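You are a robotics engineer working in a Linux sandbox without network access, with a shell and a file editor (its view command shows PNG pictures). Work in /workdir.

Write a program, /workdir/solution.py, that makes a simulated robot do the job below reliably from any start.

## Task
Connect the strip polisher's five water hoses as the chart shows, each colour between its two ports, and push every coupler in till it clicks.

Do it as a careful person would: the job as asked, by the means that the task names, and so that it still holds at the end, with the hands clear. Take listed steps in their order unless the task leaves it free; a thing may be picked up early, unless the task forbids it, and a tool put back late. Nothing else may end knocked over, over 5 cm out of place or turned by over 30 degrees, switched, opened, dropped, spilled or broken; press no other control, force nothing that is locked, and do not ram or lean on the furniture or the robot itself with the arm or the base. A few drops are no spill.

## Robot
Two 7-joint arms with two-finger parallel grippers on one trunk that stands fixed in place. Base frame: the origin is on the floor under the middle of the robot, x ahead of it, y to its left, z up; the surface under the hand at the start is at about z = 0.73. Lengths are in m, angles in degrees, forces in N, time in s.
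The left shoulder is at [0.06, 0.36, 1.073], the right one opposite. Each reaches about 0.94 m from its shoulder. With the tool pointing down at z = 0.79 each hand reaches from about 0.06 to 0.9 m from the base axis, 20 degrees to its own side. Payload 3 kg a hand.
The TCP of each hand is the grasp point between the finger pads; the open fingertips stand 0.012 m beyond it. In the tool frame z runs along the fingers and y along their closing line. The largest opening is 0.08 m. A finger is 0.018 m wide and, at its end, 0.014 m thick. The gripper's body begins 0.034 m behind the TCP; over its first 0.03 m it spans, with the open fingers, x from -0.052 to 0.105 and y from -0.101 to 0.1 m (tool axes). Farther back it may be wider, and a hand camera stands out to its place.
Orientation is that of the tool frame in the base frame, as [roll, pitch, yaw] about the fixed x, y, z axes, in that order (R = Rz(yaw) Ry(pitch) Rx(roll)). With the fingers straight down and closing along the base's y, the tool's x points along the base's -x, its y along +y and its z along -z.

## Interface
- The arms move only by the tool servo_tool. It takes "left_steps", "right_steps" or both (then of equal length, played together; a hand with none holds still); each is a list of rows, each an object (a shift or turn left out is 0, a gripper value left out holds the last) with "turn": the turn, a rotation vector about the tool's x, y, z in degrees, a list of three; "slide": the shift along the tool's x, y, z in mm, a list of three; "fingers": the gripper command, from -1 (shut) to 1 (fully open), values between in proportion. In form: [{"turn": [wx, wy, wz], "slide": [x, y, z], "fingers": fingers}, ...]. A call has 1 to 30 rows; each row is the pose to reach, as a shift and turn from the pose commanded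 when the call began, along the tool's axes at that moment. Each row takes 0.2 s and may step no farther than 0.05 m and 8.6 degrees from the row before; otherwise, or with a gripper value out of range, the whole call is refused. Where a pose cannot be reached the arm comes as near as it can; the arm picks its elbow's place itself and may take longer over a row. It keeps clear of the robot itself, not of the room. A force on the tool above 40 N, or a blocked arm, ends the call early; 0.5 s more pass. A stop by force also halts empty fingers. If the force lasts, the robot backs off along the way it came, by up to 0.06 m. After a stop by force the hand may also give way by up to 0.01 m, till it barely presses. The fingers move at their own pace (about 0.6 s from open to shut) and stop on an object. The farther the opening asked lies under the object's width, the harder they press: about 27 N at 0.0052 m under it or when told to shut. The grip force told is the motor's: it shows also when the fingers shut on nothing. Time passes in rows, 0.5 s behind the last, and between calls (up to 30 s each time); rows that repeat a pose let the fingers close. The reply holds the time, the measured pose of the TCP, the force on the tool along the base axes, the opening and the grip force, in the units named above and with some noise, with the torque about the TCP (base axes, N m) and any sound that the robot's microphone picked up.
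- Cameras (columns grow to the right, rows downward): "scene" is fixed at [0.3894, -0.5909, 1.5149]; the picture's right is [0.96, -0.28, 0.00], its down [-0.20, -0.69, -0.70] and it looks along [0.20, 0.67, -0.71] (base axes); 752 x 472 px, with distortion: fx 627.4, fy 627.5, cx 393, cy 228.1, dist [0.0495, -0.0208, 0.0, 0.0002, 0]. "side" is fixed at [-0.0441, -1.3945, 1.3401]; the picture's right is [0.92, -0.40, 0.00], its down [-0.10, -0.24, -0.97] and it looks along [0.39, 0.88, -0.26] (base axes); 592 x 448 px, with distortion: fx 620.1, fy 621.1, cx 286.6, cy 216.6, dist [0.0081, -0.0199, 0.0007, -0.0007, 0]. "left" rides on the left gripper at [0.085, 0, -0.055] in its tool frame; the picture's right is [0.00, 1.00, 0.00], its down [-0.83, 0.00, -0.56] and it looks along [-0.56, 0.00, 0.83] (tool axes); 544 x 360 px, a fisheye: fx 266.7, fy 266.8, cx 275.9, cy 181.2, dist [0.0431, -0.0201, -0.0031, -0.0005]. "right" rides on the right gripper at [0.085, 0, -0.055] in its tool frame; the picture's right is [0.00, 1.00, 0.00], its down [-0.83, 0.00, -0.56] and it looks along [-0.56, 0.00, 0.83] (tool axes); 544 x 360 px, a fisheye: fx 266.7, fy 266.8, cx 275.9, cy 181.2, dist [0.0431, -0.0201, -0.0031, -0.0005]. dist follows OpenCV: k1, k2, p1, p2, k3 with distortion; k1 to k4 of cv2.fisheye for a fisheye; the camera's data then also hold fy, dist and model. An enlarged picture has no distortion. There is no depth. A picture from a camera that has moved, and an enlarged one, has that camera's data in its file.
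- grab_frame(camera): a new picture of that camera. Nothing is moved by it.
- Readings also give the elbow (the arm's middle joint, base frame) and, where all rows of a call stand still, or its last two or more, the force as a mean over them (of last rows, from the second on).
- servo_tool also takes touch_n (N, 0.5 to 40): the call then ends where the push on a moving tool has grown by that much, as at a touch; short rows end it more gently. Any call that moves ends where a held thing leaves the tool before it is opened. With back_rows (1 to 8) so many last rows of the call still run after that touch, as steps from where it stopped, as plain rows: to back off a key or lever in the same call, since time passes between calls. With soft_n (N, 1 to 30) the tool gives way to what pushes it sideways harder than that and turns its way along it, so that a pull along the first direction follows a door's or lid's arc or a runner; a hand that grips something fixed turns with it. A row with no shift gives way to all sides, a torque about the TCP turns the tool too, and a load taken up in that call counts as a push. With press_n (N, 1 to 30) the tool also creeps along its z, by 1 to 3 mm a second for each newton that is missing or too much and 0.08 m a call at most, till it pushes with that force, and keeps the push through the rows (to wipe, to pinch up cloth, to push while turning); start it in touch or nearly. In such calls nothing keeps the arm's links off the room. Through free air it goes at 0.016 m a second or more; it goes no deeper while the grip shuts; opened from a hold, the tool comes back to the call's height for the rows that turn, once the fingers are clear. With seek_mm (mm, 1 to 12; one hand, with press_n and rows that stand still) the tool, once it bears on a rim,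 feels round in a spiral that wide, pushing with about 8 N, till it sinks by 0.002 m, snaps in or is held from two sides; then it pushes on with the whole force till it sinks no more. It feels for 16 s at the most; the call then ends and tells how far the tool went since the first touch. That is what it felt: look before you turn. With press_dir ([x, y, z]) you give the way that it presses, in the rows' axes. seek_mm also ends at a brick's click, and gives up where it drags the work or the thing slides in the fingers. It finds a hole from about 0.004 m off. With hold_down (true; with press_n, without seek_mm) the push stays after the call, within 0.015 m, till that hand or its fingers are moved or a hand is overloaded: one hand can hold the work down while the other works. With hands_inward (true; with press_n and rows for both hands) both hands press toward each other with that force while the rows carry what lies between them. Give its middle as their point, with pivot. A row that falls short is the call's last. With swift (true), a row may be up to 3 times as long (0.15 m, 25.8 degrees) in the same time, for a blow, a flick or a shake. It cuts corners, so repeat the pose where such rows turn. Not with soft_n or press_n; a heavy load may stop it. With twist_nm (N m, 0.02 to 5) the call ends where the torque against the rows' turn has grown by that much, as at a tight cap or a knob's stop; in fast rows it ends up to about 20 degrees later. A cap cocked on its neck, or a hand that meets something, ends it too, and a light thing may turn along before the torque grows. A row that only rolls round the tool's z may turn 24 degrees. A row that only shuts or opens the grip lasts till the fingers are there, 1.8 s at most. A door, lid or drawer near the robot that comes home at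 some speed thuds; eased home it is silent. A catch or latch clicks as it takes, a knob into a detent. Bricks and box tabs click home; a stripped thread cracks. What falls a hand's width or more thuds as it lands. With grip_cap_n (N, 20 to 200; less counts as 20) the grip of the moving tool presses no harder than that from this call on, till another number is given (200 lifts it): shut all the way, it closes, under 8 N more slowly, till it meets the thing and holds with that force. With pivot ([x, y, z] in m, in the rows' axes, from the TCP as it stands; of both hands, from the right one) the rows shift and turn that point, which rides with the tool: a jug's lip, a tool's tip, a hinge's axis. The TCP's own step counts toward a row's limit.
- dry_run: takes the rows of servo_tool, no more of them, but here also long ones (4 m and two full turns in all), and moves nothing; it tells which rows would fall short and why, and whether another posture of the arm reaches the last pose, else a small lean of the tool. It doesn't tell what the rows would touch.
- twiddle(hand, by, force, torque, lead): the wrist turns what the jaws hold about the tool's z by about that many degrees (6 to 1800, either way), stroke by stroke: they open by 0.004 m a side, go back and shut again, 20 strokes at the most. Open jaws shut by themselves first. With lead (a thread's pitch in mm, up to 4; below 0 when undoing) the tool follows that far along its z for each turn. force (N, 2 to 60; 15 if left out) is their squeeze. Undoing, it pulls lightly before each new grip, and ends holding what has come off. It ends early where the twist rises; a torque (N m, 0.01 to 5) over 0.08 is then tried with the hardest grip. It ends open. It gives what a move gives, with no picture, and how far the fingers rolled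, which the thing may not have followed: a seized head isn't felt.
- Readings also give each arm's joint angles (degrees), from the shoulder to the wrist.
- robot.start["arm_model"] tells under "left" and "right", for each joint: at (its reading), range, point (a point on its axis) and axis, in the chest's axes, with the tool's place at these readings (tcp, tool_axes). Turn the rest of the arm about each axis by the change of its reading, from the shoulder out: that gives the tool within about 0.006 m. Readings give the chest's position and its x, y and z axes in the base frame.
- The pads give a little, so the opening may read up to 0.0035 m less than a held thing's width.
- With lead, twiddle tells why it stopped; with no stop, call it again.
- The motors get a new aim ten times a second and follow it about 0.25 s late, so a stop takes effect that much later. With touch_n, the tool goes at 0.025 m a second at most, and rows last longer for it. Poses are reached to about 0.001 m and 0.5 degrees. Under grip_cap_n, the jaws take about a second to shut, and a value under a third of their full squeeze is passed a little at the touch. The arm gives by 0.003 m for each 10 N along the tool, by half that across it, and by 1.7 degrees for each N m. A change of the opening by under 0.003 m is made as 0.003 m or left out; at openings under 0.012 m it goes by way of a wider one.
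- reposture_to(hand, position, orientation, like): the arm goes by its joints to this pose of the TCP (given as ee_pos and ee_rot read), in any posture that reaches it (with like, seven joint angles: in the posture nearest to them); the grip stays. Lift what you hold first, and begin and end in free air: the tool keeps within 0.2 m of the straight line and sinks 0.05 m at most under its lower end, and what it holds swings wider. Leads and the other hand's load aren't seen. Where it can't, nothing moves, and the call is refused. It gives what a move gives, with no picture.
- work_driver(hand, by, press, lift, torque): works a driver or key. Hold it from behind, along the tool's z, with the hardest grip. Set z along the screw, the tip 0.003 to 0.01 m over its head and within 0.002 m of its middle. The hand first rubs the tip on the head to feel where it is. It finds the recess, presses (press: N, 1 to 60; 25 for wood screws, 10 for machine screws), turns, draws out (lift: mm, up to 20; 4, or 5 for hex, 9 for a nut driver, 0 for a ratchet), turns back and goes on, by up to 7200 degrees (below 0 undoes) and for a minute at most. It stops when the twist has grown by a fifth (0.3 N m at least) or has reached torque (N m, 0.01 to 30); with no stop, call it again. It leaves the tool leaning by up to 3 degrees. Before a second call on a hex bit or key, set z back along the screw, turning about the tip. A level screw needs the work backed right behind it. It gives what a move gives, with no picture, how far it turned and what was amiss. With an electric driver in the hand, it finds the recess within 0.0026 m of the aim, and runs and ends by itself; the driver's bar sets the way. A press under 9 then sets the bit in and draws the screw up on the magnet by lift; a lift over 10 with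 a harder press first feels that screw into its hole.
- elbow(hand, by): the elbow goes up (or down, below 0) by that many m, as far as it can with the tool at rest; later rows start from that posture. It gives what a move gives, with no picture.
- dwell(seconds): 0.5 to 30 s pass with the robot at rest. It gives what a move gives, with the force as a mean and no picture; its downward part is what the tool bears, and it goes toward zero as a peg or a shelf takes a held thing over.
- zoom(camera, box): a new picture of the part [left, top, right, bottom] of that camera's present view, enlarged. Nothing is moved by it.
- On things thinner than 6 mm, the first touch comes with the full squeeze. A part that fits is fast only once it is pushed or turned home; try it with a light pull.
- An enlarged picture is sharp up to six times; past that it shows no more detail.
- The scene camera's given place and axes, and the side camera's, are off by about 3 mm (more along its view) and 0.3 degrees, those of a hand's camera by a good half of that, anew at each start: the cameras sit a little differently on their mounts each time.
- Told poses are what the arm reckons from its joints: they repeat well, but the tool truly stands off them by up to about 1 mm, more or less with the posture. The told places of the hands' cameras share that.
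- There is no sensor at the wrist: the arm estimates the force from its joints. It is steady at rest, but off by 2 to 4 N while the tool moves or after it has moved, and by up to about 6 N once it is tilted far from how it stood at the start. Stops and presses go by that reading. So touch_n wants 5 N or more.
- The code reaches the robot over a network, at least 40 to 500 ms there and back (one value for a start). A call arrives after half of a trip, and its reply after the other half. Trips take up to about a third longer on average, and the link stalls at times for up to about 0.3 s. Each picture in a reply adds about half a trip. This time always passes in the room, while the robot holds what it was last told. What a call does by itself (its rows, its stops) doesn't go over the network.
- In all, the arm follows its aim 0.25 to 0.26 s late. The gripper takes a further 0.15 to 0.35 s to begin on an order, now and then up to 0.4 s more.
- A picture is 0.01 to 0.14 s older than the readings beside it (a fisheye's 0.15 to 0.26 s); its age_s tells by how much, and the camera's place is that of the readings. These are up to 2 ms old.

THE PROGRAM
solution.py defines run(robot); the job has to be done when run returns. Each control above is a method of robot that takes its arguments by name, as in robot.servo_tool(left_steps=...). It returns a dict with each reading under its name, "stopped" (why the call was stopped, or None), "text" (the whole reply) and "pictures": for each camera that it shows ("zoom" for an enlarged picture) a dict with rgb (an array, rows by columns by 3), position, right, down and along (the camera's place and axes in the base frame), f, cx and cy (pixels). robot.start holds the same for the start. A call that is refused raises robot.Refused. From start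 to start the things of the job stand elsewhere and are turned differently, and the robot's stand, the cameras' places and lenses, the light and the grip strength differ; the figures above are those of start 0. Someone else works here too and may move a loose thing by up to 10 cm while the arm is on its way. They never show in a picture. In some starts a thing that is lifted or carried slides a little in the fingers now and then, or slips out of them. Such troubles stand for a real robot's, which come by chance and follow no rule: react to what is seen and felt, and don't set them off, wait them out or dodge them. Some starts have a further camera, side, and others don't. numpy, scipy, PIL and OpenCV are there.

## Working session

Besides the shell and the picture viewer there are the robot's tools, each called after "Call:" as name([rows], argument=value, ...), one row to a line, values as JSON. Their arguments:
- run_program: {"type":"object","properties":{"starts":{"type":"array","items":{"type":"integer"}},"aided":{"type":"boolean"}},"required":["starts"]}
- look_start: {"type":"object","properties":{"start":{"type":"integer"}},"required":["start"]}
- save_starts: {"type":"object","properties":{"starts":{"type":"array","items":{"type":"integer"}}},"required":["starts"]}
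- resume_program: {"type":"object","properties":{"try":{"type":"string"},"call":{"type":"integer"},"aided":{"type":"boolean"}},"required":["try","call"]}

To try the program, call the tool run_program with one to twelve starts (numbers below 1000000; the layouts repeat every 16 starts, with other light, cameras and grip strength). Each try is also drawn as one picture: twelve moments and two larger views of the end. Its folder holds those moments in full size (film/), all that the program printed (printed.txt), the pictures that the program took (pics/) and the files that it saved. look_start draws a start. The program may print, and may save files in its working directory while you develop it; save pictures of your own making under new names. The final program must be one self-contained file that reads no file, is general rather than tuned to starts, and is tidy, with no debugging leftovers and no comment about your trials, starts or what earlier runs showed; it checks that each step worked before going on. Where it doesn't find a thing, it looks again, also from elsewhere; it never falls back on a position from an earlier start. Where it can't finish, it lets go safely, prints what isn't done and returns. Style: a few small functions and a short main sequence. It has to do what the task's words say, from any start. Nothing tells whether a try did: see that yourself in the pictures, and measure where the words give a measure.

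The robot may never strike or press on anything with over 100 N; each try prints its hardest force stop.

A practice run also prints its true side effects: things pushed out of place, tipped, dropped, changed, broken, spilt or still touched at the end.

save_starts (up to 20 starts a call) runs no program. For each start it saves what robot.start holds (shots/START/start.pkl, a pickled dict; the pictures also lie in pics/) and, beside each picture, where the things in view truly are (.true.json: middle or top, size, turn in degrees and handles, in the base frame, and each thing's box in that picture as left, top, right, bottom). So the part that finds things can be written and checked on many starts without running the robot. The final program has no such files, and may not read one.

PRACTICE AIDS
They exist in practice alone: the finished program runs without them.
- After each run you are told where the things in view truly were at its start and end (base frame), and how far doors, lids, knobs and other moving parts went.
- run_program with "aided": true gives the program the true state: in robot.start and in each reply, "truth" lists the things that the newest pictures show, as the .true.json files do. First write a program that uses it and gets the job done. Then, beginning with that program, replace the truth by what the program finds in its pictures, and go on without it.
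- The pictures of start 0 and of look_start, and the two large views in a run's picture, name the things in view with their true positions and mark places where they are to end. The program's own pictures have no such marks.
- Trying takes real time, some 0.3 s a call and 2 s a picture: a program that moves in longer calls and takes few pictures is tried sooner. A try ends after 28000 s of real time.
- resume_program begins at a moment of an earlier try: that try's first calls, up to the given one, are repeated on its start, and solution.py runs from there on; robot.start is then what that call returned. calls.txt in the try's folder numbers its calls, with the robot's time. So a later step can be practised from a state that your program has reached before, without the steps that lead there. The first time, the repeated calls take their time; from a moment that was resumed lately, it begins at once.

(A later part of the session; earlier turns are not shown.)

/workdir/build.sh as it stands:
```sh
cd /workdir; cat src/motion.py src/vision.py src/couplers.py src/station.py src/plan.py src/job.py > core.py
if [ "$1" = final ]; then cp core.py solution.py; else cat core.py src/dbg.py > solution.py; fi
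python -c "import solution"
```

```bash
cd /workdir && sh build.sh final && wc solution.py && awk 'length>120' solution.py && cat solution.py | head -400
```

```text
  972  6412 49207 solution.py
"""Connects the strip polisher's five water hoses as its chart shows.

Lengths are in m and angles in degrees. A heading is a level direction, counted from the base's x toward its y.
A coupler's pose is the middle of its sleeve, its heading and its pitch. Ports are numbered from the left.
"""
from collections import Counter, namedtuple
from itertools import product

import cv2
import numpy as np
from scipy.ndimage import gaussian_filter1d
from scipy.optimize import least_squares
from scipy.spatial.transform import Rotation

UP = np.array([0.0, 0.0, 1.0])
BENCH, DEPTH = 0.73, 0.29  # the bench's height, and its depth in front of the ports
RESTING, CARRY, OVERHEAD = BENCH + 0.008, BENCH + 0.08, BENCH + 0.18
HUES = {'red': 0, 'yellow': 45, 'green': 133, 'blue': 222}
COLOURS = [*HUES, 'black']
ROUNDS = 60
SEAT = 0.0145  # from a port to the middle of the sleeve that sits home in it

# The grip across a coupler's sleeve: its tilt and opening, its place from the sleeve's middle, and the held width.
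SIDE_TILT, SIDE_OPENING, BEHIND, ABOVE, SLEEVE = 35, 0.024, 0.007, 0.0075, (0.0125, 0.0175)
Grip = namedtuple('Grip', 'place heading tilt inward opening widths')


def level(heading):
    return np.array([np.cos(np.radians(heading)), np.sin(np.radians(heading)), 0.0])


def heading_of(way):
    return np.degrees(np.arctan2(way[1], way[0]))


def others(colour):
    return [other for other in COLOURS if other != colour]


def wrap(angle):
    return (angle + 180) % 360 - 180


def tool_turn(heading, tilt):
    """The camera side faces the heading and the fingers lean that way by the tilt."""
    return Rotation.from_euler('ZY', [heading + 180, 180 + tilt], degrees=True)


# Moving the arms

class Arm:
    """One arm, moved by place, heading and tilt. Heading 180 is the untwisted wrist."""

    def __init__(self, robot, side):
        self.robot, self.side = robot, side
        self.out = 1 if side == 'left' else -1
        self.mount, self.grey, self.heard = np.zeros(6), None, ''
        self.read(robot.start, 180)

    def read(self, reply, heading):
        self.heard += ''.join(line for line in reply['text'].split('\n') if line.startswith('heard'))
        self.place = np.array(reply[self.side + '_ee_pos'])
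        self.turn = Rotation.from_euler('xyz', reply[self.side + '_ee_rot'], degrees=True)
        self.force = np.array(reply[self.side + '_force'])
        self.opening = reply[self.side + '_opening']
        _, across, along = self.turn.as_matrix().T
        self.heading = heading + wrap(np.degrees(np.arctan2(across[0], -across[1])) - heading)
        self.tilt = np.degrees(np.arctan2(along @ level(self.heading), -along[2]))

    def row(self, stance, lean=(0, 0, 0)):
        """The row that leads to a stance: a place, a heading and a tilt."""
        turn = tool_turn(*stance[3:]) * Rotation.from_rotvec(lean, degrees=True)
        return {'slide': (self.turn.inv().apply(stance[:3] - self.place) * 1000).tolist(),
                'turn': (self.turn.inv() * turn).as_rotvec(degrees=True).tolist()}

    def spare_reach(self, places, heading, tilt):
        """How much farther the arm could stretch with the tool at these places."""
        wrists = places - 0.207 * tool_turn(heading, tilt).apply([0, 0, 1])
        return 0.785 - np.linalg.norm(wrists - [0.06, 0.36 * self.out, 1.073], axis=-1)

    def move(self, place=None, heading=None, tilt=None, opening=None, step=0.04, hold=0, **options):
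        """Goes there in a straight line; tells whether it got there without a stop."""
        goal = np.r_[self.place if place is None else place,
                     self.heading if heading is None else heading,
                     self.tilt if tilt is None else tilt]
        while True:
            start = np.r_[self.place, self.heading, self.tilt]
            way = goal - start
            lean = (tool_turn(*start[3:]).inv() * self.turn).as_rotvec(degrees=True)
            count = int(max(np.linalg.norm(way[:3]) / step, (np.hypot(*way[3:]) + np.linalg.norm(lean)) / 8)) + 1
            shares = list(np.arange(1, count + 1) / count)
            shares = shares[:20] if count > 22 else shares + [1.0] * hold
            fingers = {} if opening is None else {'fingers': opening / 0.04 - 1}
            rows = [{**self.row(start + share * way, (1 - share) * lean), **fingers} for share in shares]
            reply = self.robot.servo_tool(**{self.side + '_steps': rows}, **options)
            self.read(reply, start[3] + shares[-1] * way[3] * (0.5 if reply['stopped'] else 1))
            if reply['stopped'] or shares[-1] == 1 or 'out of reach' in reply['text']:
                return not reply['stopped'] and np.linalg.norm(self.place - goal[:3]) < 0.006

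    def hover(self, target, height):
        """Holds the camera over a target, leaning back where the arm would be stretched."""
        for tilt in (10, 0, -10):
            place = target + Rotation.from_euler('y', tilt - 10, degrees=True).apply(height * UP)
            if self.spare_reach(place, 180, tilt) > 0:
                break
        self.move(place, 180, tilt, SIDE_OPENING, hold=3)

    def rock(self, turn, pivot, **options):
        """Turns the tool about a point and back again; both are given along the base's axes."""
        rows = [{'turn': (share * self.turn.inv().apply(turn)).tolist()} for share in (0.3, 0.6, 1, 1, 1, 0.5, 0)]
        pivot = self.turn.inv().apply(pivot).tolist()
        self.read(self.robot.servo_tool(**{self.side + '_steps': rows}, pivot=pivot, **options), self.heading)

    def straighten(self, place, tilt):
        """Goes through free air to an untwisted posture with the elbow up; where no way is found, from elsewhere."""
        orientation = tool_turn(180, tilt).as_euler('xyz', degrees=True).tolist()
        for _ in range(6):
            try:
                return self.read(self.robot.reposture_to(hand=self.side, position=list(place), orientation=orientation,
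                                                         like=[0, 15, 0, 120, 0, 70, 0]), 180)
            except self.robot.Refused:
                self.move(0.7 * self.place + 0.3 * np.array(place) + 0.02 * UP, 0.85 * self.heading + 0.15 * 180)


# Reading pictures

def ramp(value, low, high):
    return np.clip((value - low) / (high - low), 0, 1)


class View:
    """A picture from a hand's camera, with the mount error of that camera taken out."""

    def __init__(self, arm, box=None):
        if box is None:
            self.data = arm.robot.grab_frame(camera=arm.side)['pictures'][arm.side]
        else:
            self.data = arm.robot.zoom(camera=arm.side, box=box)['pictures']['zoom']
        self.side = arm.side
        self.correct(arm.mount)
        if arm.grey is None:
            arm.grey = self.bench_grey()
        self.grey = arm.grey

    def correct(self, mount):
        axes = np.array([self.data[name] for name in ('right', 'down', 'along')])
        self.eye = np.array(self.data['position']) + mount[:3] @ axes
        self.axes = Rotation.from_rotvec(mount[3:]).as_matrix() @ axes

    def pixels(self, points):
        data, local = self.data, (points - self.eye) @ self.axes.T
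        if data.get('model') == 'fisheye':
            radius = np.hypot(local[..., 0], local[..., 1]) + 1e-9
            angle = np.arctan2(radius, local[..., 2])
            scale = angle * np.polyval([*data['dist'][::-1], 1], angle ** 2) / radius
        else:
            scale = 1 / np.maximum(local[..., 2], 1e-3)
        return local[..., :2] * scale[..., None] * [data['f'], data.get('fy', data['f'])] + [data['cx'], data['cy']]

    def colours(self, points):
        pixels = self.pixels(points).astype(np.float32)
        return cv2.remap(self.data['rgb'].astype(np.float32), pixels, None, cv2.INTER_LINEAR)

    def bench_grey(self):
        x, y = np.meshgrid(np.linspace(0.5, 0.65, 40), np.linspace(-0.1, 0.4, 80))
        seen = self.colours(np.dstack([x, y, x * 0 + BENCH])).reshape(-1, 3)
        return np.median(seen[seen.sum(1) > 0], axis=0)


class Sheet:
    """A view laid flat on a plane square to one base axis, as a layer from 0 to 1 for each colour."""

    def __init__(self, view, low, high, grain):
        self.eye, self.low, self.grain = view.eye, np.array(low, float), grain
        self.normal = int(np.argmin(np.subtract(high, low)))
        self.spans = [axis for axis in range(3) if axis != self.normal]
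        ticks = [np.arange(a, b + grain / 2, grain) for a, b in zip(low, high)]
        self.points = np.stack(np.meshgrid(*ticks, indexing='ij'), -1).squeeze(self.normal)
        rgb = view.colours(self.points) / view.grey
        light = self.light = rgb.mean(2)
        tint = rgb @ np.exp(2j * np.pi * np.arange(3) / 3) / (3 * light + 0.03)
        self.brass = (tint * np.exp(-0.5j)).real
        hue, strength = np.angle(tint, deg=True), np.abs(tint)
        layers = {name: ramp(strength, 0.07, 0.19) * ramp(np.abs(wrap(hue - HUES[name])), 26, 16) for name in HUES}
        ground = cv2.medianBlur(np.clip(light * 100, 5, 255).astype(np.uint8), 2 * int(0.025 / grain) + 1) / 100
        grey = ramp(strength, 0.12, 0.07) * (light > 0.05)
        gloss = np.ones((2 * int(0.003 / grain) + 1,) * 2)
        dark = cv2.morphologyEx(ramp(light / ground, 0.8, 0.6) * grey, cv2.MORPH_CLOSE, gloss)
        layers['black'] = np.minimum(dark, grey)
        self.layers = {name: cv2.GaussianBlur(layer.astype(np.float32), (0, 0), 0.0007 / grain)
                       for name, layer in layers.items()}

    def place(self, row, column):
        place = self.low.copy()
        place[self.spans] += np.array([row, column]) * self.grain
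        return place

    def sample(self, layer, points):
        """The layer's values where the camera sees these points, given as rows of points."""
        rays = points - self.eye
        hits = self.eye + rays * ((self.low - self.eye)[self.normal] / rays[..., [self.normal]])
        cells = ((hits - self.low) / self.grain)[..., self.spans[::-1]]
        return cv2.remap(layer, cells.astype(np.float32), None, cv2.INTER_LINEAR)


def find_rings(view, face):
    """Where the brass rings of the ports appear on the plane x = face."""
    sheet = Sheet(view, [face, -0.5, BENCH - 0.04], [face, 0.8, BENCH + 0.15], 0.0005)
    brass = cv2.GaussianBlur(sheet.brass, (0, 0), 1.5) > 0.06
    rings = []
    for outline in cv2.findContours(brass.astype(np.uint8), cv2.RETR_EXTERNAL, cv2.CHAIN_APPROX_NONE)[0]:
        radius, moments = cv2.minEnclosingCircle(outline)[1], cv2.moments(outline)
        if 0.006 < radius * sheet.grain < 0.02 and moments['m00'] > 0.85 * np.pi * radius ** 2:
            row, column = moments['m01'] / moments['m00'], moments['m10'] / moments['m00']
            middle = round(row), round(column)
            if sheet.light[middle] < 0.8 * sheet.light[middle[0], middle[1] + round(0.7 * radius)]:
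                rings.append(sheet.place(row, column))
    return rings


def at_port_height(view, ring):
    return view.eye + (ring - view.eye) * (BENCH + 0.05 - view.eye[2]) / (ring[2] - view.eye[2])


def adjust_ports(sightings, sides):
    """Fits the ports' places and both cameras' mount errors to (view, ring) pairs; ports from left to right."""
    rough = np.array([at_port_height(view, ring) for view, ring in sightings])
    order = [i for i in np.argsort(-rough[:, 1]) if abs(rough[i, 0] - np.median(rough[:, 0])) < 0.03]
    groups = [g for g in np.split(order, np.flatnonzero(np.diff(rough[order, 1]) < -0.02) + 1) if len(g) > 1]
    seen = [(k, sightings[i][0], sightings[i][0].pixels(sightings[i][1])) for k, g in enumerate(groups) for i in g]

    def misfit(values):
        mounts, ports = dict(zip(sides, values[:12].reshape(2, 6))), values[12:].reshape(-1, 3)
        for view in {view for _, view, _ in seen}:
            view.correct(mounts[view.side])
        errors = [(view.pixels(ports[k]) - pixel) / view.data['f'] / 0.0015 for k, view, pixel in seen]
        off_row = (ports - np.median(ports, axis=0))[:, ::2]
        off_mount = values[:12] / np.tile(np.repeat([0.0015, 0.002], 3), 2)
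        return np.r_[np.ravel(errors), np.tanh(off_row / 0.003).ravel() * 8, off_mount]

    guess = np.r_[np.zeros(12), np.ravel([rough[g].mean(0) for g in groups])]
    fit = least_squares(misfit, guess, x_scale=0.001, loss='soft_l1')
    return fit.x[12:].reshape(-1, 3), fit.x[:12].reshape(2, 6)


def read_chart(view, face):
    """The colours of the chart's lines where they leave the port marks, from left to right."""
    sheet = Sheet(view, [face + 0.2, -0.3, BENCH + 0.17], [face + 0.2, 0.6, BENCH + 0.45], 0.001)
    names = np.array(COLOURS + [''])
    labels = np.argmax([sheet.layers[name] for name in COLOURS] + [sheet.light * 0 + 0.5], axis=0)
    readings = []
    for row in labels[::-1].T:
        runs = [run for run in np.split(row, np.flatnonzero(np.diff(row)) + 1) if 3 <= len(run) <= 14]
        colours = [str(names[run[0]]) for run in runs if names[run[0]]]
        if sorted(colours) == sorted(COLOURS * 2):
            readings.append(tuple(colours))
    best = max(readings, key=readings.count, default=None)
    return best if readings.count(best) >= 5 else None


# Finding couplers

def patch(along, across):
    return np.array([(a, side * b) for a in along for b in across for side in (1, -1)]) / 1000


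# A coupler's outline in mm from the middle of its sleeve: (points, brass or own colour, weight).
OUTLINE = [(patch(np.linspace(-12.5, 12.5, 7), (3, 6.5)), False, 1.0),
           (patch(np.linspace(-12, 12, 5), (9.5,)), False, -0.5),
           (patch((-15.5, 15.5), (6.5,)), False, -0.2),
           (patch((-25, -29, -33), (0,)), False, 0.1),
           (patch((32, 36, 40), (0,)), False, -0.15),
           (patch((16, 19, 22, 25), (2,)), True, 0.25),
           (patch((-16, -18, -20), (3,)), True, 0.2),
           (np.r_[patch((18, 23), (5.5,)), patch((29,), (1,))], True, -0.15)]
SPOTS = np.concatenate([points for points, _, _ in OUTLINE])
OWN, BRASS = (np.concatenate([np.full(len(points), weight / len(points) * (brass == kind))
                              for points, brass, weight in OUTLINE]) for kind in (False, True))

# Where the fingers come down beside a sleeve, and the middle and the two sides of a short run of hose.
FOOTPRINT = patch(np.linspace(-14, 6, 6), np.linspace(14, 26, 5))
HOSE_CORE, HOSE_FLANKS = patch(np.linspace(-18, 18, 7), (1,)), patch(np.linspace(-12, 12, 5), (8, 11))


def axis_of(pose):
    heading, pitch = np.radians(pose[..., 3]), np.radians(pose[..., 4])
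    return np.stack([np.cos(heading) * np.cos(pitch), np.sin(heading) * np.cos(pitch), np.sin(pitch)], -1)


def likeness(sheet, colour, poses):
    axis = axis_of(poses)
    side = np.cross(axis, poses[:, :3] - sheet.eye)
    side /= np.linalg.norm(side, axis=1, keepdims=True)
    points = poses[:, None, :3] + SPOTS[:, :1] * axis[:, None] + SPOTS[:, 1:] * side[:, None]
    return sheet.sample(sheet.layers[colour], points) @ OWN + sheet.sample(sheet.layers['yellow'], points) @ BRASS


def fit_coupler(sheets, colour, pose, spread):
    """The pose near the given one that best fits the coupler's outline in all sheets, and how well."""
    chance, spread = np.random.default_rng(0), np.array(spread, float)
    for _ in range(14):
        poses = pose + chance.normal(size=(300, 5)) * spread
        scores = np.mean([likeness(sheet, colour, poses) for sheet in sheets], axis=0)
        best = poses[np.argsort(-scores)[:15]]
        pose, spread = best.mean(0), np.minimum(0.5 * spread + 0.7 * best.std(0), spread)
    return pose, scores.max()


def find_couplers(sheet, colour):
    """Poses of couplers that lie on the bench, each with its likeness."""
    blurred = cv2.GaussianBlur(sheet.layers[colour], (0, 0), 0.006 / sheet.grain)
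    peaks = (blurred > 0.5) & (blurred == cv2.dilate(blurred, np.ones((15, 15))))
    found = []
    for cell in np.argwhere(peaks):
        poses = np.array([[*sheet.place(*cell), heading, 0] for heading in range(0, 360, 6)])
        start = poses[np.argmax(likeness(sheet, colour, poses))]
        found.append(max((fit_coupler([sheet], colour, start + [0, 0, 0, flip, 0], [0.004, 0.004, 0, 8, 0])
                          for flip in (0, 180)), key=lambda fit: fit[1]))
    return found


def seat_gap(sheet, colour, port):
    """How far a coupler stands out of its seat, measured from the port's ring to the near rim of the sleeve."""
    outs = np.arange(-0.007, 0.013, 0.0001)
    lines = port - np.outer(outs, [1, 0, 0])
    ring, rim = (sheet.sample(layer, np.array([lines + [x, y, z], lines + [x, -y, z]])).mean(0) for layer, (x, y, z) in
                 ((sheet.brass, (0, 0.0097, 0)), (sheet.layers[colour], (-0.013 - SEAT, 0.0066, -0.0045))))
    middle = np.argmax(gaussian_filter1d(ring, 15) - (abs(outs) > 0.003))
    return outs[np.argmin(gaussian_filter1d(rim, 6, order=1))] - outs[middle]


# The ports and the chart

def block(xs, ys, zs):
    return np.array(np.meshgrid(xs, ys, zs)).reshape(3, -1).T


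# The hand in its tool frame: body, back block and camera.
HAND = np.concatenate([block([-0.016, 0.016], np.linspace(-0.101, 0.101, 15), [-0.034]),
                       block([-0.024, 0.024], [-0.101, 0.101], [-0.09]),
                       block([-0.052, -0.03], [-0.018, 0, 0.018], [-0.043, -0.083]),
                       block([0.093], [-0.012, 0.012], [-0.047]), block([0.112], [-0.012, 0.012], [-0.071])])

# The order of the ports: the hoses that end up lowest come first.
ORDER = (8, 9, 1, 2, 4, 3, 7, 5, 6, 0)


class Station:
    """The row of ports, from left to right, with the colour that each takes and those that are plugged."""

    def __init__(self, ports, colours):
        self.ports, self.colours, self.plugged = ports, colours, set()
        self.loose, self.failures, self.misses, self.drags = {}, Counter(), [], {}
        self.face, self.middle = np.median(ports[:, 0]), (ports[0, 1] + ports[-1, 1]) / 2

    def pair(self, colour):
        return [k for k, wanted in enumerate(self.colours) if wanted == colour]

    def free(self, colour):
        return [k for k in self.pair(colour) if k not in self.plugged]

    def unplugged(self):
        return [k for k in range(len(self.ports)) if k not in self.plugged]

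    def mate(self, k):
        return sum(self.pair(self.colours[k])) - k

    def anchors(self, colour):
        return self.ports[[k for k in self.pair(colour) if k in self.plugged]]

    def leash(self, k, place):
        """How far from its plugged end the hose for port k may be drawn by a point that now lies at the place."""
        port = self.ports[self.mate(k)]
        if self.mate(k) not in self.plugged:
            return np.inf
        return max(np.linalg.norm(place - port) + 0.005, np.linalg.norm(self.ports[k] - port) + 0.08)

    def side_of(self, k):
        """1 for the left port of its hose, -1 for the right one."""
        return 1 if k == self.pair(self.colours[k])[0] else -1

    def shade(self, k, places):
        """Above 0 at places that the hose from port k hangs over or fences in."""
        near, far = self.ports[[k, self.mate(k)], 1]
        if self.mate(k) not in self.plugged and ORDER.index(self.mate(k)) > ORDER.index(k):
            far = np.clip(far, near - 0.08, near + 0.08)
        aside, out = places[..., 1] - (near + far) / 2, self.face - places[..., 0]
        loop = 1 - ((aside / (abs(near - far) / 2 + 0.04)) ** 4 + (out / 0.19) ** 4) ** 0.25
        return np.maximum(loop, np.minimum(1 - out / 0.07, 1 - abs(places[..., 1] - near) / 0.12))

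    def clearance(self, places, heading, tilt):
        """How far the hand at each of these places stays from the housings and the plugged couplers."""
        x, y, z = np.moveaxis(np.array(places)[..., None, :] + tool_turn(heading, tilt).apply(HAND), -1, 0)
        gaps = np.maximum(self.face - x, z - BENCH - 0.13)
        for port in self.ports[list(self.plugged)]:
            outside = [self.face - 0.045 - x, abs(y - port[1]) - 0.008, z - port[2] - 0.008]
            gaps = np.minimum(gaps, np.max(outside, axis=0))
        return gaps.min(-1)
```

```bash
cd /workdir && sed -n 400,700p solution.py
```

```text
def park(arm):
    arm.straighten([0.38, 0.08 + 0.53 * arm.out, BENCH + 0.3], 0)


def find_ports(arms):
    """Looks at the ports from afar, then from three sides with each hand, which also calibrates its camera."""
    left, views = arms[0], []
    stances = (0.15, 0.08, 0.19, 25, -20), (0.15, 0.26, 0.19, -25, -20), (0.09, 0.18, 0.22, 0, 10)
    park(arms[1])
    for aside in (0, 0.05, -0.05, 0.1, -0.1):
        left.move([0.52, 0.15 + aside, BENCH + 0.29], 180, -15, hold=3)
        views += [View(left, [50, 60, 290, 300]), View(left, [260, 60, 500, 300])]
        rough = np.array([at_port_height(view, ring) for view in views for ring in find_rings(view, 0.73)])
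        if len(rough) < 4:
            continue
        face, middle = np.median(rough[:, 0]), (rough[:, 1].min() + rough[:, 1].max() + aside) / 2
        for arm in arms:
            for back, out, up, turn, tilt in stances:
                arm.move([face - back, middle + out * arm.out, BENCH + up], 180 + turn * arm.out, tilt, hold=3)
                views.append(View(arm, [120, 20, 430, 300]))
            park(arm)
        ports, mounts = adjust_ports([(view, ring) for view in views for ring in find_rings(view, face)],
                                     [arm.side for arm in arms])
        ports = ports[abs(ports[:, 0] - np.median(ports[:, 0])) < 0.005]
        if len(ports) == 2 * len(COLOURS):
            for arm, mount in zip(arms, mounts):
                arm.mount = mount
            return ports
    return None


def find_chart(arm, ports):
    face, middle = np.median(ports[:, 0]), (ports[0, 1] + ports[-1, 1]) / 2
    for back, aside, up in ((0.16, 0, 0.42), (0.2, 0.04, 0.4), (0.13, -0.04, 0.44), (0.22, 0, 0.36)):
        arm.move([face - back, middle + aside, BENCH + up], 180, -32, hold=3)
        colours = read_chart(View(arm, [130, 75, 420, 355]), face)
        if colours:
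            return colours
    return None


def find_station(arms):
    ports = find_ports(arms)
    colours = None if ports is None else find_chart(arms[0], ports)
    return colours and Station(ports, colours)


# Looking over the bench

def lookout(arm, station):
    return np.array([station.face - 0.135, station.middle + 0.19 * arm.out, BENCH + 0.25])


def arm_near(arms, place):
    return arms[0] if place[1] > 0.05 else arms[1]


def loose_ends(station, sheets, colour):
    """The poses of a hose's unplugged couplers, each under the port that it is to go to."""
    free, poses = station.free(colour), []
    fits = [fit for sheet in sheets if free for fit in find_couplers(sheet, colour)]
    for pose, score in sorted(fits, key=lambda fit: -fit[1]):
        enough = 0.75 if station.face - pose[0] < DEPTH - 0.005 else 0.95
        if score > enough and all(np.linalg.norm(pose[:3] - other[:3]) > 0.025 for other in poses):
            poses.append(pose)
    poses = poses[:len(free)]
    leftness = [pose[1] + 0.2 * axis_of(pose)[1] for pose in poses]
    divide = np.mean(leftness if len(poses) == 2 else station.ports[station.pair(colour), 1])
    return {free[0] if left > divide else free[-1]: pose for left, pose in zip(leftness, poses)}


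def look_down(arm, station, y):
    """The sheet of the bench as it is seen from above at this y."""
    arm.move(lookout(arm, station) * [1, 0, 1] + [0, y, 0], 180, 15, SIDE_OPENING, hold=3)
    return Sheet(View(arm), [station.face - DEPTH - 0.045, y - 0.28, RESTING],
                 [station.face + 0.008, y + 0.28, RESTING], 0.001)


def survey(arms, station, turn):
    """Looks over the bench with both hands, each turn from a new place; gives the sheets and the loose couplers."""
    sheets = [look_down(arm, station, lookout(arm, station)[1] + 0.03 * np.sin(2 * turn)) for arm in arms]
    return sheets, {k: pose for colour in COLOURS for k, pose in loose_ends(station, sheets, colour).items()}


def cover(sheets, colour, pose):
    """How much of another hose is in the space where the fingers would come down."""
    room = block(np.linspace(-0.025, 0.008, 12), np.linspace(-0.019, 0.019, 14), np.linspace(0.01, 0.05, 11))
    points = (pose[:3] + room @ [level(pose[3]), level(pose[3] + 90), UP])[None]
    return max((np.minimum(*(sheet.sample(sheet.layers[other], points) for sheet in sheets)) > 0.6).sum()
               for other in others(colour))


def inspect(arm, colour, pose):
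    """Looks closely from two sides; gives the coupler's pose, or None, and how much other hose covers it."""
    sheets, middle, around = [], np.r_[pose[:2], RESTING], np.array([0.07, 0.07, 0])
    for side in (1, -1):
        arm.hover(middle + 0.045 * side * level(pose[3] % 180 + 90), OVERHEAD - RESTING)
        sheets.append(Sheet(View(arm, [176, 45, 376, 245]), middle - around, middle + around, 0.0005))
    fits = [fit_coupler(sheets, colour, pose + [0, 0, up, flip, 0], [0.004, 0.004, 0.005, 6, 8])
            for up in (-0.012, 0, 0.015) for flip in (0, 180)]
    pose, score = max(fits, key=lambda fit: fit[1])
    pose[4] *= ramp(abs(pose[2] - RESTING), 0.001, 0.005)
    return (pose if score > 0.9 else None), cover(sheets, colour, pose)


def look_at_seat(arm, station, k):
    """Looks down on port k, if need be from several sides; gives its coupler's gap, or None if it isn't there."""
    port, colour = station.ports[k], station.colours[k]
    poses = np.array([[port[0] - SEAT - gap, *port[1:], 0, 0] for gap in np.arange(-0.003, 0.011, 0.0005)])
    for aside in (0, 0.04, -0.04):
        arm.hover(port + [-0.01, aside, 0], 0.15)
        sheet = Sheet(View(arm, [176, 45, 376, 245]), port - [0.08, 0.05, 0], port + [0.02, 0.05, 0], 0.0005)
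        if likeness(sheet, colour, poses).max() > 0.5:
            return seat_gap(sheet, colour, port)
    return None


def seat_gaps(arms, station):
    """How far the couplers stand out of the plugged ports; those that have come out altogether are left out."""
    gaps = {}
    for arm, idle in (arms, arms[::-1]):
        park(idle)
        arm.straighten(lookout(arm, station), 15)
        ports = [k for k in sorted(station.plugged) if arm is arm_near(arms, station.ports[k])]
        gaps.update({k: look_at_seat(arm, station, k) for k in ports})
        arm.move([station.face - 0.12, arm.place[1], OVERHEAD + 0.05])
    return {k: gap for k, gap in gaps.items() if gap is not None}


# Choosing grips and places

def clutter(sheets, places, heading, colours, margin):
    """How much of these hoses lies where the fingers come down beside each of the places."""
    points = places[:, None] + margin * FOOTPRINT @ [level(heading), level(heading + 90)]
    layers = [sheet.sample(sheet.layers[colour], points) for sheet in sheets for colour in colours]
    return np.max([*layers, np.zeros(points.shape[:2])], axis=0).mean(-1)


def room_for(station, places, heading):
    return station.clearance(places - BEHIND * level(heading) + 0.008 * UP, heading, SIDE_TILT)


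def passing(spots, pose, couplers):
    """How near a hose, drawn from its coupler's pose to each of the spots, would come to these other hose ends."""
    trails = spots + np.linspace(0, 0.6, 13)[:, None, None] * (pose[:3] - 0.2 * axis_of(pose) - spots)
    places = [other[:3] - back * axis_of(other) for other in couplers for back in np.arange(0, 0.13, 0.025)]
    return np.min([np.linalg.norm(trails - place, axis=-1).min(0) for place in places], axis=0, initial=1)


def free_spot(station, sheets, k, pose, tries):
    """The nearest place where the coupler for port k can wait and be taken by its sides, with its hose slack."""
    colour, depths = station.colours[k], np.arange(0.08, DEPTH - 0.04, 0.004)
    spots = block(station.face - depths, pose[1] + np.arange(-0.12, 0.121, 0.004), RESTING)
    way, aloft = spots - pose[:3], [other for other in others(colour) if len(station.anchors(other))]
    cost = np.linalg.norm(way, axis=1) + 0.7 * np.maximum(-way @ level(pose[3]), 0)
    for margin in (0.4, 1.0, 1.4):
        cost += 0.25 * clutter(sheets, spots, pose[3], others(colour), margin)
        cost += 0.25 * clutter(sheets, spots + 0.025 * UP, pose[3], aloft, margin)
    ahead = [j for j in station.plugged | set(ORDER[:ORDER.index(k)]) if station.colours[j] != colour]
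    cost += 0.05 * ramp(passing(spots, pose, [station.loose[j] for j in ahead if j in station.loose]), 0.035, 0.015)
    cost += 0.3 * np.max([ramp(station.shade(j, spots), -0.1, 0.1) for j in ahead] + [0 * cost], axis=0)
    cost += 2.5 * np.maximum(station.side_of(k) * (station.ports[k, 1] - spots[:, 1]), 0)
    if not len(station.anchors(colour)):
        cost += 3 * np.maximum(station.face - spots[:, 0] - (DEPTH - 0.09), 0)
    limits = [0.022 + 0.005 * min(tries, 4) - room_for(station, spots, pose[3]),
              0.02 + 0.01 * min(tries, 3) - np.linalg.norm(way, axis=1),
              abs(spots[:, 1] - station.middle) - 0.38,
              np.linalg.norm(spots - station.ports[station.mate(k)], axis=1) - station.leash(k, pose[:3])]
    return spots[np.argmin(cost + 10 * np.maximum(limits, 0).sum(0))]


def leeway(station, sheets, colour, pose):
    """How far a coupler may be slid toward the bench's edge, if it ploughs along the hoses that lie on that side."""
    limit = station.face - DEPTH + 0.02
    lane = block(np.linspace(limit, pose[0], 100), [pose[1] - 0.02, pose[1] + 0.02], RESTING)[None]
    pile = sum(any(sheet.sample(sheet.layers[other], lane).max() > 0.7 for sheet in sheets) for other in others(colour))
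    return max(pose[0] - limit - 0.022 * pile, 0.02)


def pull_goal(station, colour, place, pose, spot):
    """Where to take a pinched hose, so that its coupler follows to the spot and isn't shoved at the ports."""
    ahead, depths = pose[:3] - place, np.arange(0.08, DEPTH - 0.05, 0.005)
    goals = block(station.face - depths, place[1] + np.arange(-0.15, 0.15, 0.005), RESTING)
    cost = np.linalg.norm(goals - spot + 1.2 * ahead, axis=1) + 0.5 * np.maximum(station.face - 0.2 - goals[:, 0], 0)
    limits = [np.linalg.norm(goals - port, axis=1) - np.linalg.norm(place - port) for port in station.anchors(colour)]
    limits.append((goals - place) @ ahead * max(ahead[0], 0) / (ahead @ ahead))
    return goals[np.argmin(cost + 10 * np.maximum(limits, 0).sum(0))]


def pull_turn(station, grip, pose, way):
    """The turn that keeps a pinch in line with its hose, as far as there is room; a bent hose hooks on a finger."""
    ahead = level(grip.heading) * np.sign(level(grip.heading) @ (pose[:3] - grip.place))
    turn = np.clip(wrap(heading_of(0.2 * ahead + way) - heading_of(ahead)), -70, 70)
    return next((share * turn for share in (1, 0.7, 0.4)
                 if station.clearance(grip.place + way, grip.heading + share * turn, grip.tilt) > 0.01), 0)


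def hose_runs(sheet, station, colour):
    """Gives, heading by heading, the places where a hose runs that way on the bench and may be pinched."""
    layer = sheet.layers[colour]
    places = sheet.points[::2, ::2][layer[::2, ::2] > 0.7]
    good = (station.face - places[:, 0] < DEPTH - 0.02) & (abs(places[:, 1] - station.middle) < 0.36)
    good &= abs(places[:, 1] - sheet.eye[1]) < 0.23
    for shunned, gap in [(port, 0.16) for port in station.anchors(colour)] + [(miss, 0.02) for miss in station.misses]:
        good &= np.linalg.norm(places - shunned, axis=1) > gap
    for heading in range(90, 270, 10) if good.any() else ():
        core, flanks = (sheet.sample(layer, places[good, None] + part @ [level(heading), level(heading + 90)]).mean(1)
                        for part in (HOSE_CORE, HOSE_FLANKS))
        yield heading, places[good][(core > 0.8) & (flanks < 0.1)]


def hose_grips(station, sheets, colour):
    """All pinches of a hose that the hand has room for, square to the hose or askew."""
    for sheet, skew in product(sheets, (0, 20, 40)):
        for along, places in hose_runs(sheet, station, colour):
            heading, tilt = along + np.clip(180 - along, -skew, skew), -skew / 4
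            if len(places):
                crowd = sum(clutter([sheet], places, heading + turn, others(colour), margin)
                            for turn in (0, 180) for margin in (0.45, 0.75 + skew / 100, 1.1 + skew / 100))
                places = places[(crowd < 0.12) & (station.clearance(places + 0.005 * UP, heading, tilt) > 0.004)]
            for place in places:
                yield Grip(np.r_[place[:2], BENCH + 0.0125], heading, tilt, -UP,
                           SIDE_OPENING + 0.0004 * skew, (0.003, 0.01 + 0.0002 * skew))


def best_hose_grip(station, sheets, colour, distance, limit=np.inf):
    """The pinch with the least distance, by a measure of the caller's, or None; pinches askew count as farther."""
    grips = [(distance(grip.place) + 1.5 * (grip.opening - SIDE_OPENING), grip)
             for grip in hose_grips(station, sheets, colour)]
    return min([(limit, None), *grips], key=lambda pair: pair[0])[1]


def outer_grip(station, sheets, k):
    """The pinch of the hose for port k that is farthest from its plugged end, or None."""
    port = station.ports[station.mate(k)]
    return best_hose_grip(station, sheets, station.colours[k], lambda place: -np.linalg.norm(place - port))


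def end_grip(station, sheets, colour, pose):
    """A pinch of the sleeve's two ends, which needs no room beside it, or None."""
    skew = wrap(2 * (pose[3] - 90)) / 2
    places = pose[:3] + np.outer((0, 0.004, -0.004), level(pose[3] + 90))
    crowd = sum(clutter(sheets, places, pose[3] + turn, others(colour), margin)
                for turn in (90, 270) for margin in (0.8, 1.2))
    place = places[np.argmin(crowd - [0.1, 0, 0])]
    for slip, tilt in [*product([0], (-10, -20, -27, -32, -37)), *product([10], (-10, -20))]:
        heading = 180 + skew - np.clip(skew, -slip, slip)
        inward = tool_turn(heading, tilt).apply([0, 0, 1])
        if station.clearance(place - 0.017 * inward, heading, tilt) > 0.006 and pose[2] > BENCH:
            return Grip(place - 0.0165 * inward, heading, tilt, inward, 0.036, (0.024, 0.032))
    return None


def spanned(station, sheets, pose):
    """Whether a plugged hose hangs across a coupler near the ports, so that a pinch of its ends would hook into it."""
    above = np.r_[pose[:2], BENCH + 0.042] + np.linspace(-0.019, 0.019, 20)[None, :, None] * level(pose[3])
    sheet = min(sheets, key=lambda sheet: abs(sheet.eye[1] - pose[1]))
    hung = [sheet.sample(sheet.layers[colour], above).max() for colour in COLOURS if not station.free(colour)]
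    return station.face - pose[0] < 0.15 and max(hung, default=0) > 0.6


def side_grip(arm, station, k, pose):
    """A grip across the sleeve, or None; its heading is counted so that the wrist untwists the hose on the way."""
    reaches = arm.spare_reach(pose[:3], pose[3], SIDE_TILT) >= 0
    if not reaches or room_for(station, pose[:3], pose[3]) < 0.005 or pose[2] < BENCH:
        return None
    side, axis = station.side_of(k), axis_of(pose)
    heading = 180 - 180 * side + side * ((side * pose[3] + 60) % 360 - 60)
    inward = np.cross(level(heading + 90), axis)
    return Grip(pose[:3] - BEHIND * axis - ABOVE * inward, heading, SIDE_TILT + pose[4], inward, SIDE_OPENING, SLEEVE)


# Handling hoses and couplers

def holds(arm, widths=SLEEVE):
    return widths[0] < arm.opening < widths[1]


def let_go(arm, opening):
    """Opens the fingers and goes up; a hose that has caught on them is given slack, so that it drops off."""
    arm.move(opening=opening, hold=2)
    arm.move(arm.place - arm.turn.apply([0, 0, 0.025]) + 0.03 * UP, touch_n=10)
    for _ in range(4):
        if arm.move([*arm.place[:2], OVERHEAD], opening=0.07, touch_n=10):
            return
        arm.move(arm.place + 0.025 * level(heading_of(arm.force)), touch_n=10)
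    arm.move([*arm.place[:2], OVERHEAD], step=0.01)


def take(arm, grip):
    """Lowers the open fingers till they touch, and shuts them; tells whether they hold what was meant."""
    above = grip.place - 0.05 * grip.inward
    if (arm.move([*above[:2], OVERHEAD], grip.heading, grip.tilt, grip.opening) and arm.move(above, step=0.025)
            and arm.move(grip.place - 0.022 * grip.inward, grip.heading, grip.tilt, step=0.01)):
        arm.move(grip.place + 0.003 * grip.inward, step=0.002, touch_n=6)
        if (grip.place - arm.place) @ grip.inward > 0.0025:  # the hand gives way after a touch
            arm.move(grip.place, step=0.001, touch_n=6)
        arm.move(arm.place - 0.0007 * grip.inward)
        low_enough = (grip.place - arm.place) @ grip.inward < 0.0085
        if low_enough and any(arm.move(opening=0, hold=3) for _ in range(2)) and holds(arm, grip.widths):
```

```bash
cd /workdir && sed -n 700,972p solution.py
```

```text
        if low_enough and any(arm.move(opening=0, hold=3) for _ in range(2)) and holds(arm, grip.widths):
            return True
    let_go(arm, grip.opening)
    return False


def carry(arm, place, heading=None, tilt=None):
    """Moves what is held, and goes back a little where a hose snags; tells whether it got there."""
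    start = np.r_[arm.place, arm.heading, arm.tilt]
    if arm.move(place, heading, tilt, touch_n=12):
        return True
    back = start - np.r_[arm.place, arm.heading, arm.tilt]
    back *= 0.025 / max(np.linalg.norm(back[:3]), 0.025)
    arm.move(arm.place + back[:3], arm.heading + back[3], arm.tilt + back[4], step=0.01)
    return False


def set_down(arm, height):
    arm.move([*arm.place[:2], height - 0.002], step=0.003, touch_n=6)
    arm.move(arm.place + 0.001 * UP)
    let_go(arm, max(arm.opening + 0.013, SIDE_OPENING))


def drag(arm, grip, way, lift, turn=0):
    """Takes hold and moves a little above the bench, or higher if it snags there; tells whether it all went well."""
    if not take(arm, grip):
        return False
    goal = arm.place + way
    for height in (lift, lift + 0.05):
        climb = np.r_[(arm.place + (0.1 + 2 * lift) * (goal - arm.place))[:2], goal[2] + height]
        if arrived := carry(arm, climb) and carry(arm, goal + height * UP, grip.heading + turn):
            break
    held = holds(arm, grip.widths)
    set_down(arm, goal[2])
    return arrived and held


def fetch(arm, station, sheets, k, pose, covered, tries):
    """Moves the coupler for port k to a free spot, by another grip after each that failed.

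    One that has sprung back from there is lifted onto the hoses that it leans against.
    """
    colour, spot = station.colours[k], free_spot(station, sheets, k, pose, tries)
    neck, way = pose[:3] - 0.04 * axis_of(pose), spot - pose[:3]
    hose = best_hose_grip(station, sheets, colour, lambda place: np.linalg.norm(place - neck), 0.1 + 0.05 * tries)
    lift, across = 0.025, level(pose[3] + 90)
    if covered > 35:
        lift, way[0] = 0.012, max(way[0], -leeway(station, sheets, colour, pose))
    start, last_way = station.drags.get(k, (pose[:3], 0 * way))
    if np.linalg.norm(pose[:3] - start) < 0.4 * abs(last_way @ across):
        way, lift = -0.02 * np.sign(last_way @ across) * across, 0.03
    options = [(end_grip(station, sheets, colour, pose), way, lift),
               (hose, hose and (pull_goal(station, colour, hose.place, pose, spot) - hose.place) * [1, 1, 0], 0.012),
               (side_grip(arm, station, k, pose), way, 0.008)]
    if spanned(station, sheets, pose):
        options.append(options.pop(0))
    options = [option for option in options if option[0]]
    if options:
        grip, way, lift = options[station.failures[k] % len(options)]
        if drag(arm, grip, way, lift, pull_turn(station, grip, pose, way) if grip is hose else 0):
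            station.drags[k] = pose[:3], way
        else:
            station.failures[k] += 1
            station.misses.append(grip.place)


def sweep(arm, station, k, grip):
    """Brings up a hose that hangs over the edge: the shut fingers push it along the bench, and it slides round them."""
    side, low = station.side_of(k), BENCH + 0.015
    start = np.array([station.face - DEPTH + 0.025, grip.place[1] - 0.055 * side, low])
    if arm.move([*start[:2], OVERHEAD], 180, 0, 0) and arm.move(start + 0.03 * UP, step=0.025):
        arm.move(start, step=0.002, touch_n=6)
        arm.move([station.face - 0.19, station.ports[k, 1] + 0.06 * side, low], touch_n=8)
    arm.move(arm.place - [0.01, 0.025 * side, 0])
    let_go(arm, 0)


def haul(arm, station, k, grip):
    """Pinches a hose whose free end is hidden, and swings that end out onto the open bench."""
    side, port = station.side_of(k), station.ports[station.mate(k)]
    away = grip.heading + (180 if level(grip.heading) @ (grip.place - port) < 0 else 0)
    radius = 0.9 * np.linalg.norm((grip.place - port)[:2])
    out = min(0.22, 0.7 * radius)
    goal = np.r_[station.face - out, port[1] + side * np.sqrt(radius ** 2 - out ** 2), grip.place[2]]
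    if not drag(arm, grip, goal - grip.place, 0.015, np.clip(wrap(180 - 90 * side - away), -90, 90)):
        station.misses.append(grip.place)


def push(arm, seek=0, pitch=0, yaw=0):
    """Presses the held coupler toward the ports, while it feels round for the hole or rocks about its tip."""
    press = {'press_n': 25, 'press_dir': arm.turn.inv().apply([1, 0, 0]).tolist()}
    if seek:
        arm.move(seek_mm=seek, **press)
    else:
        arm.rock([0, pitch, yaw], [0.026, 0, -0.008], **press)


def ease_off(arm):
    arm.move(arm.place + np.clip(arm.force * [0.0003, 0.0001, 0.0001], -0.008, 0.001))


def push_home(arm, aim):
    """Feels the held coupler into the port that lies ahead of the aim and rocks it in; tells whether it clicked."""
    clicks = arm.heard.count('snap')
    arm.move(aim - [0.018, 0, 0], touch_n=6)
    ways = [{}] if aim[0] - arm.place[0] < 0.0315 else []  # a tip this deep is in the hole: a plain push comes first
    for seek, pitch in ((8, 5), (12, 8)):
        ways += [{'seek': seek}, {'pitch': -pitch}, {'pitch': pitch}, {'yaw': 4}, {'yaw': -4}]
    for way in ways:
        if arm.heard.count('snap') == clicks and holds(arm) and np.linalg.norm((arm.place - aim)[1:]) < 0.01:
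            push(arm, **way)
    ease_off(arm)
    return arm.heard.count('snap') > clicks


def push_again(arm, station, k, gap):
    """Takes the coupler that stands out of port k by this gap, and pushes it in."""
    arm.straighten(lookout(arm, station), 15)
    grip = side_grip(arm, station, k, np.r_[station.ports[k] - [SEAT + gap, 0, 0], 0, 0])
    if grip and arm.move([station.face - 0.16, grip.place[1], OVERHEAD], grip.heading, grip.tilt) and take(arm, grip):
        for pitch in (-3, 3):
            push(arm, pitch=pitch)
        ease_off(arm)
        let_go(arm, SIDE_OPENING + 0.002)


def back_out(arm, station, k, turn):
    """Draws the held coupler from port k; up and aside if its hose has a loose end, which would be shoved off."""
    start, aside = arm.heading, 0 if station.mate(k) in station.plugged else 0.05
    arm.move([min(arm.place[0], station.face - 0.042), *arm.place[1:]], step=0.01)
    for step in (1, 2):
        place = station.ports[k] + [-0.025 - 0.05 * step, aside * step * station.side_of(k), 0]
        carry(arm, np.r_[place[:2], CARRY + aside], start + turn * step / 2, SIDE_TILT)


def plug(arm, station, k, grip, spot):
    """Carries a coupler to port k and pushes it home, or else lays it at the spot; tells whether it was lifted."""
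    if not take(arm, grip):
        return False
    aim = station.ports[k] + (ABOVE + (grip.place - arm.place) @ grip.inward) * UP
    front, final = np.array([station.face - 0.125, aim[1], CARRY]), 180 - 180 * station.side_of(k)
    sideways = np.clip(grip.heading, final - 50, final + 50)
    lifted = carry(arm, np.r_[(arm.place + 0.1 * (front - arm.place))[:2], CARRY - 0.01])
    if lifted and carry(arm, front, sideways, SIDE_TILT) and carry(arm, front + [0.05, 0, 0], final):
        if carry(arm, aim - [0.05, 0, 0], final, SIDE_TILT) and holds(arm) and push_home(arm, aim):
            station.plugged.add(k)
        elif holds(arm):
            back_out(arm, station, k, sideways - final)
    if k in station.plugged or not holds(arm):
        let_go(arm, SIDE_OPENING + 0.002)
    else:
        carry(arm, spot + 0.045 * UP, grip.heading)
        set_down(arm, spot[2] + 0.008)
    return lifted


# The job

def work_on(arm, station, sheets, k, pose, tries, due):
    """Plugs a coupler that is due and can be taken by its sides, else frees it; tells whether it was found."""
    pose, covered = inspect(arm, station.colours[k], pose)
    clear = pose is not None and covered <= (80, 35, np.inf)[tries % 3]
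    grip = due and clear and side_grip(arm, station, k, pose)
    if grip:
        if plug(arm, station, k, grip, free_spot(station, sheets, k, pose, tries)):
            return True
        pose, covered = inspect(arm, station.colours[k], pose)
    if pose is not None:
        fetch(arm, station, sheets, k, pose, covered, tries)
    return pose is not None


def arm_for(arms, station, k):
    """A hose's right end is for the right arm, whose wrist turns that way, unless the port is too far for it."""
    reaches = arms[1].spare_reach(station.ports[k] - [0.015, 0, 0], 0, SIDE_TILT) > 0
    return arms[1] if station.side_of(k) < 0 and reaches else arms[0]


def take_turn(arms, station, arm, task, *details):
    """Parks the other arm, lets this one do the task and brings it back to its lookout."""
    park(arms[arm is arms[0]])
    outcome = task(arm, station, *details)
    arm.move([station.face - 0.17, arm.place[1], OVERHEAD + 0.02])
    arm.straighten(lookout(arm, station), 15)
    return outcome


def hinders(station, k, j):
    """Whether the coupler for port j would be fenced in, or be pushed off the bench, if port k were plugged now.

    One that lies close behind the coupler for port k doesn't count, since moving it would drag that along.
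    """
    place, due = station.loose[j][:3], station.loose[k][:3]
    depth = station.face - place[0]
    if j == station.mate(k):
        return depth > DEPTH - 0.06
    behind = depth > 0.1 and place[0] > due[0] - 0.01 and np.linalg.norm(place - due) < 0.065
    return ORDER.index(j) > ORDER.index(k) and (depth > DEPTH - 0.02 or station.shade(k, place) > 0 and not behind)


def next_step(arms, station, turn, tries):
    """Looks over the bench and does one thing toward the next port: clears its way, frees its coupler or plugs it."""
    sheets, station.loose = survey(arms, station, turn)
    loose = station.loose
    due = [k for k in ORDER if k not in station.plugged and (k in loose or station.mate(k) in station.plugged)]
    if not due:
        return
    k = min(due, key=lambda k: ORDER.index(k) + 1.5 * max(tries[k] - 5, 0))
    in_way = [j for j in loose if k in loose and tries[k, j] < 3 and hinders(station, k, j)]
    if in_way:
        j = min(in_way, key=lambda j: loose[j][0])
        take_turn(arms, station, arm_near(arms, loose[j]), work_on, sheets, j, loose[j], tries[k, j], False)
        tries[k, j] += 1
        return
    tries[k] += 1
    if k in loose:
        pose, plugger = loose[k], arm_for(arms, station, k)
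        arm = plugger if plugger.spare_reach(pose[:3], pose[3], SIDE_TILT) > 0 else arm_near(arms, pose)
        if take_turn(arms, station, arm, work_on, sheets, k, pose, tries[k] - 1, arm is plugger):
            return
    tries[k, 'unseen'] += 1
    grip = tries[k, 'unseen'] % 2 == 0 and station.mate(k) in station.plugged and outer_grip(station, sheets, k)
    if grip:
        task = sweep if station.face - grip.place[0] > DEPTH - 0.06 else haul
        take_turn(arms, station, arm_near(arms, grip.place), task, k, grip)


def check_seats(arms, station):
    """Pushes in again the couplers that stand out; one that is gone, or is out past its catch, counts as unplugged."""
    gaps = seat_gaps(arms, station)
    for allowed in (0.0011, 0.0015, 0.0015):
        if proud := [k for k in gaps if gaps[k] > allowed]:
            for k in proud:
                take_turn(arms, station, arm_for(arms, station, k), push_again, k, gaps[k])
            gaps = seat_gaps(arms, station)
    station.plugged = {k for k in gaps if gaps[k] < 0.004}


def connect(arms, station):
    """Works till all couplers are seen to sit home, and looks at them again whenever one is heard to pop out."""
    tries, pops = Counter(), 0
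    for turn in range(ROUNDS):
        next_step(arms, station, turn, tries)
        heard = sum(arm.heard.count('pop') for arm in arms)
        if not station.unplugged() or heard > pops:
            check_seats(arms, station)
        pops = heard
        if not station.unplugged():
            return


def report(station):
    if station is None:
        print('Not done: the ports or the chart could not be made out, so no hose is connected.')
        return
    for k in station.unplugged():
        print(f'Not done: the {station.colours[k]} hose is not plugged into port {k + 1}, counted from the left.')


def run(robot):
    arms, station = [Arm(robot, 'left'), Arm(robot, 'right')], None
    try:
        station = find_station(arms)
        if station:
            connect(arms, station)
    except robot.Refused as refusal:
        print('Stopped, because the robot refused a move:', refusal)
        for arm in arms:
            if arm.place[2] < OVERHEAD - 0.01:
                let_go(arm, SIDE_OPENING)
    for arm in arms:
        park(arm)
    report(station)
```

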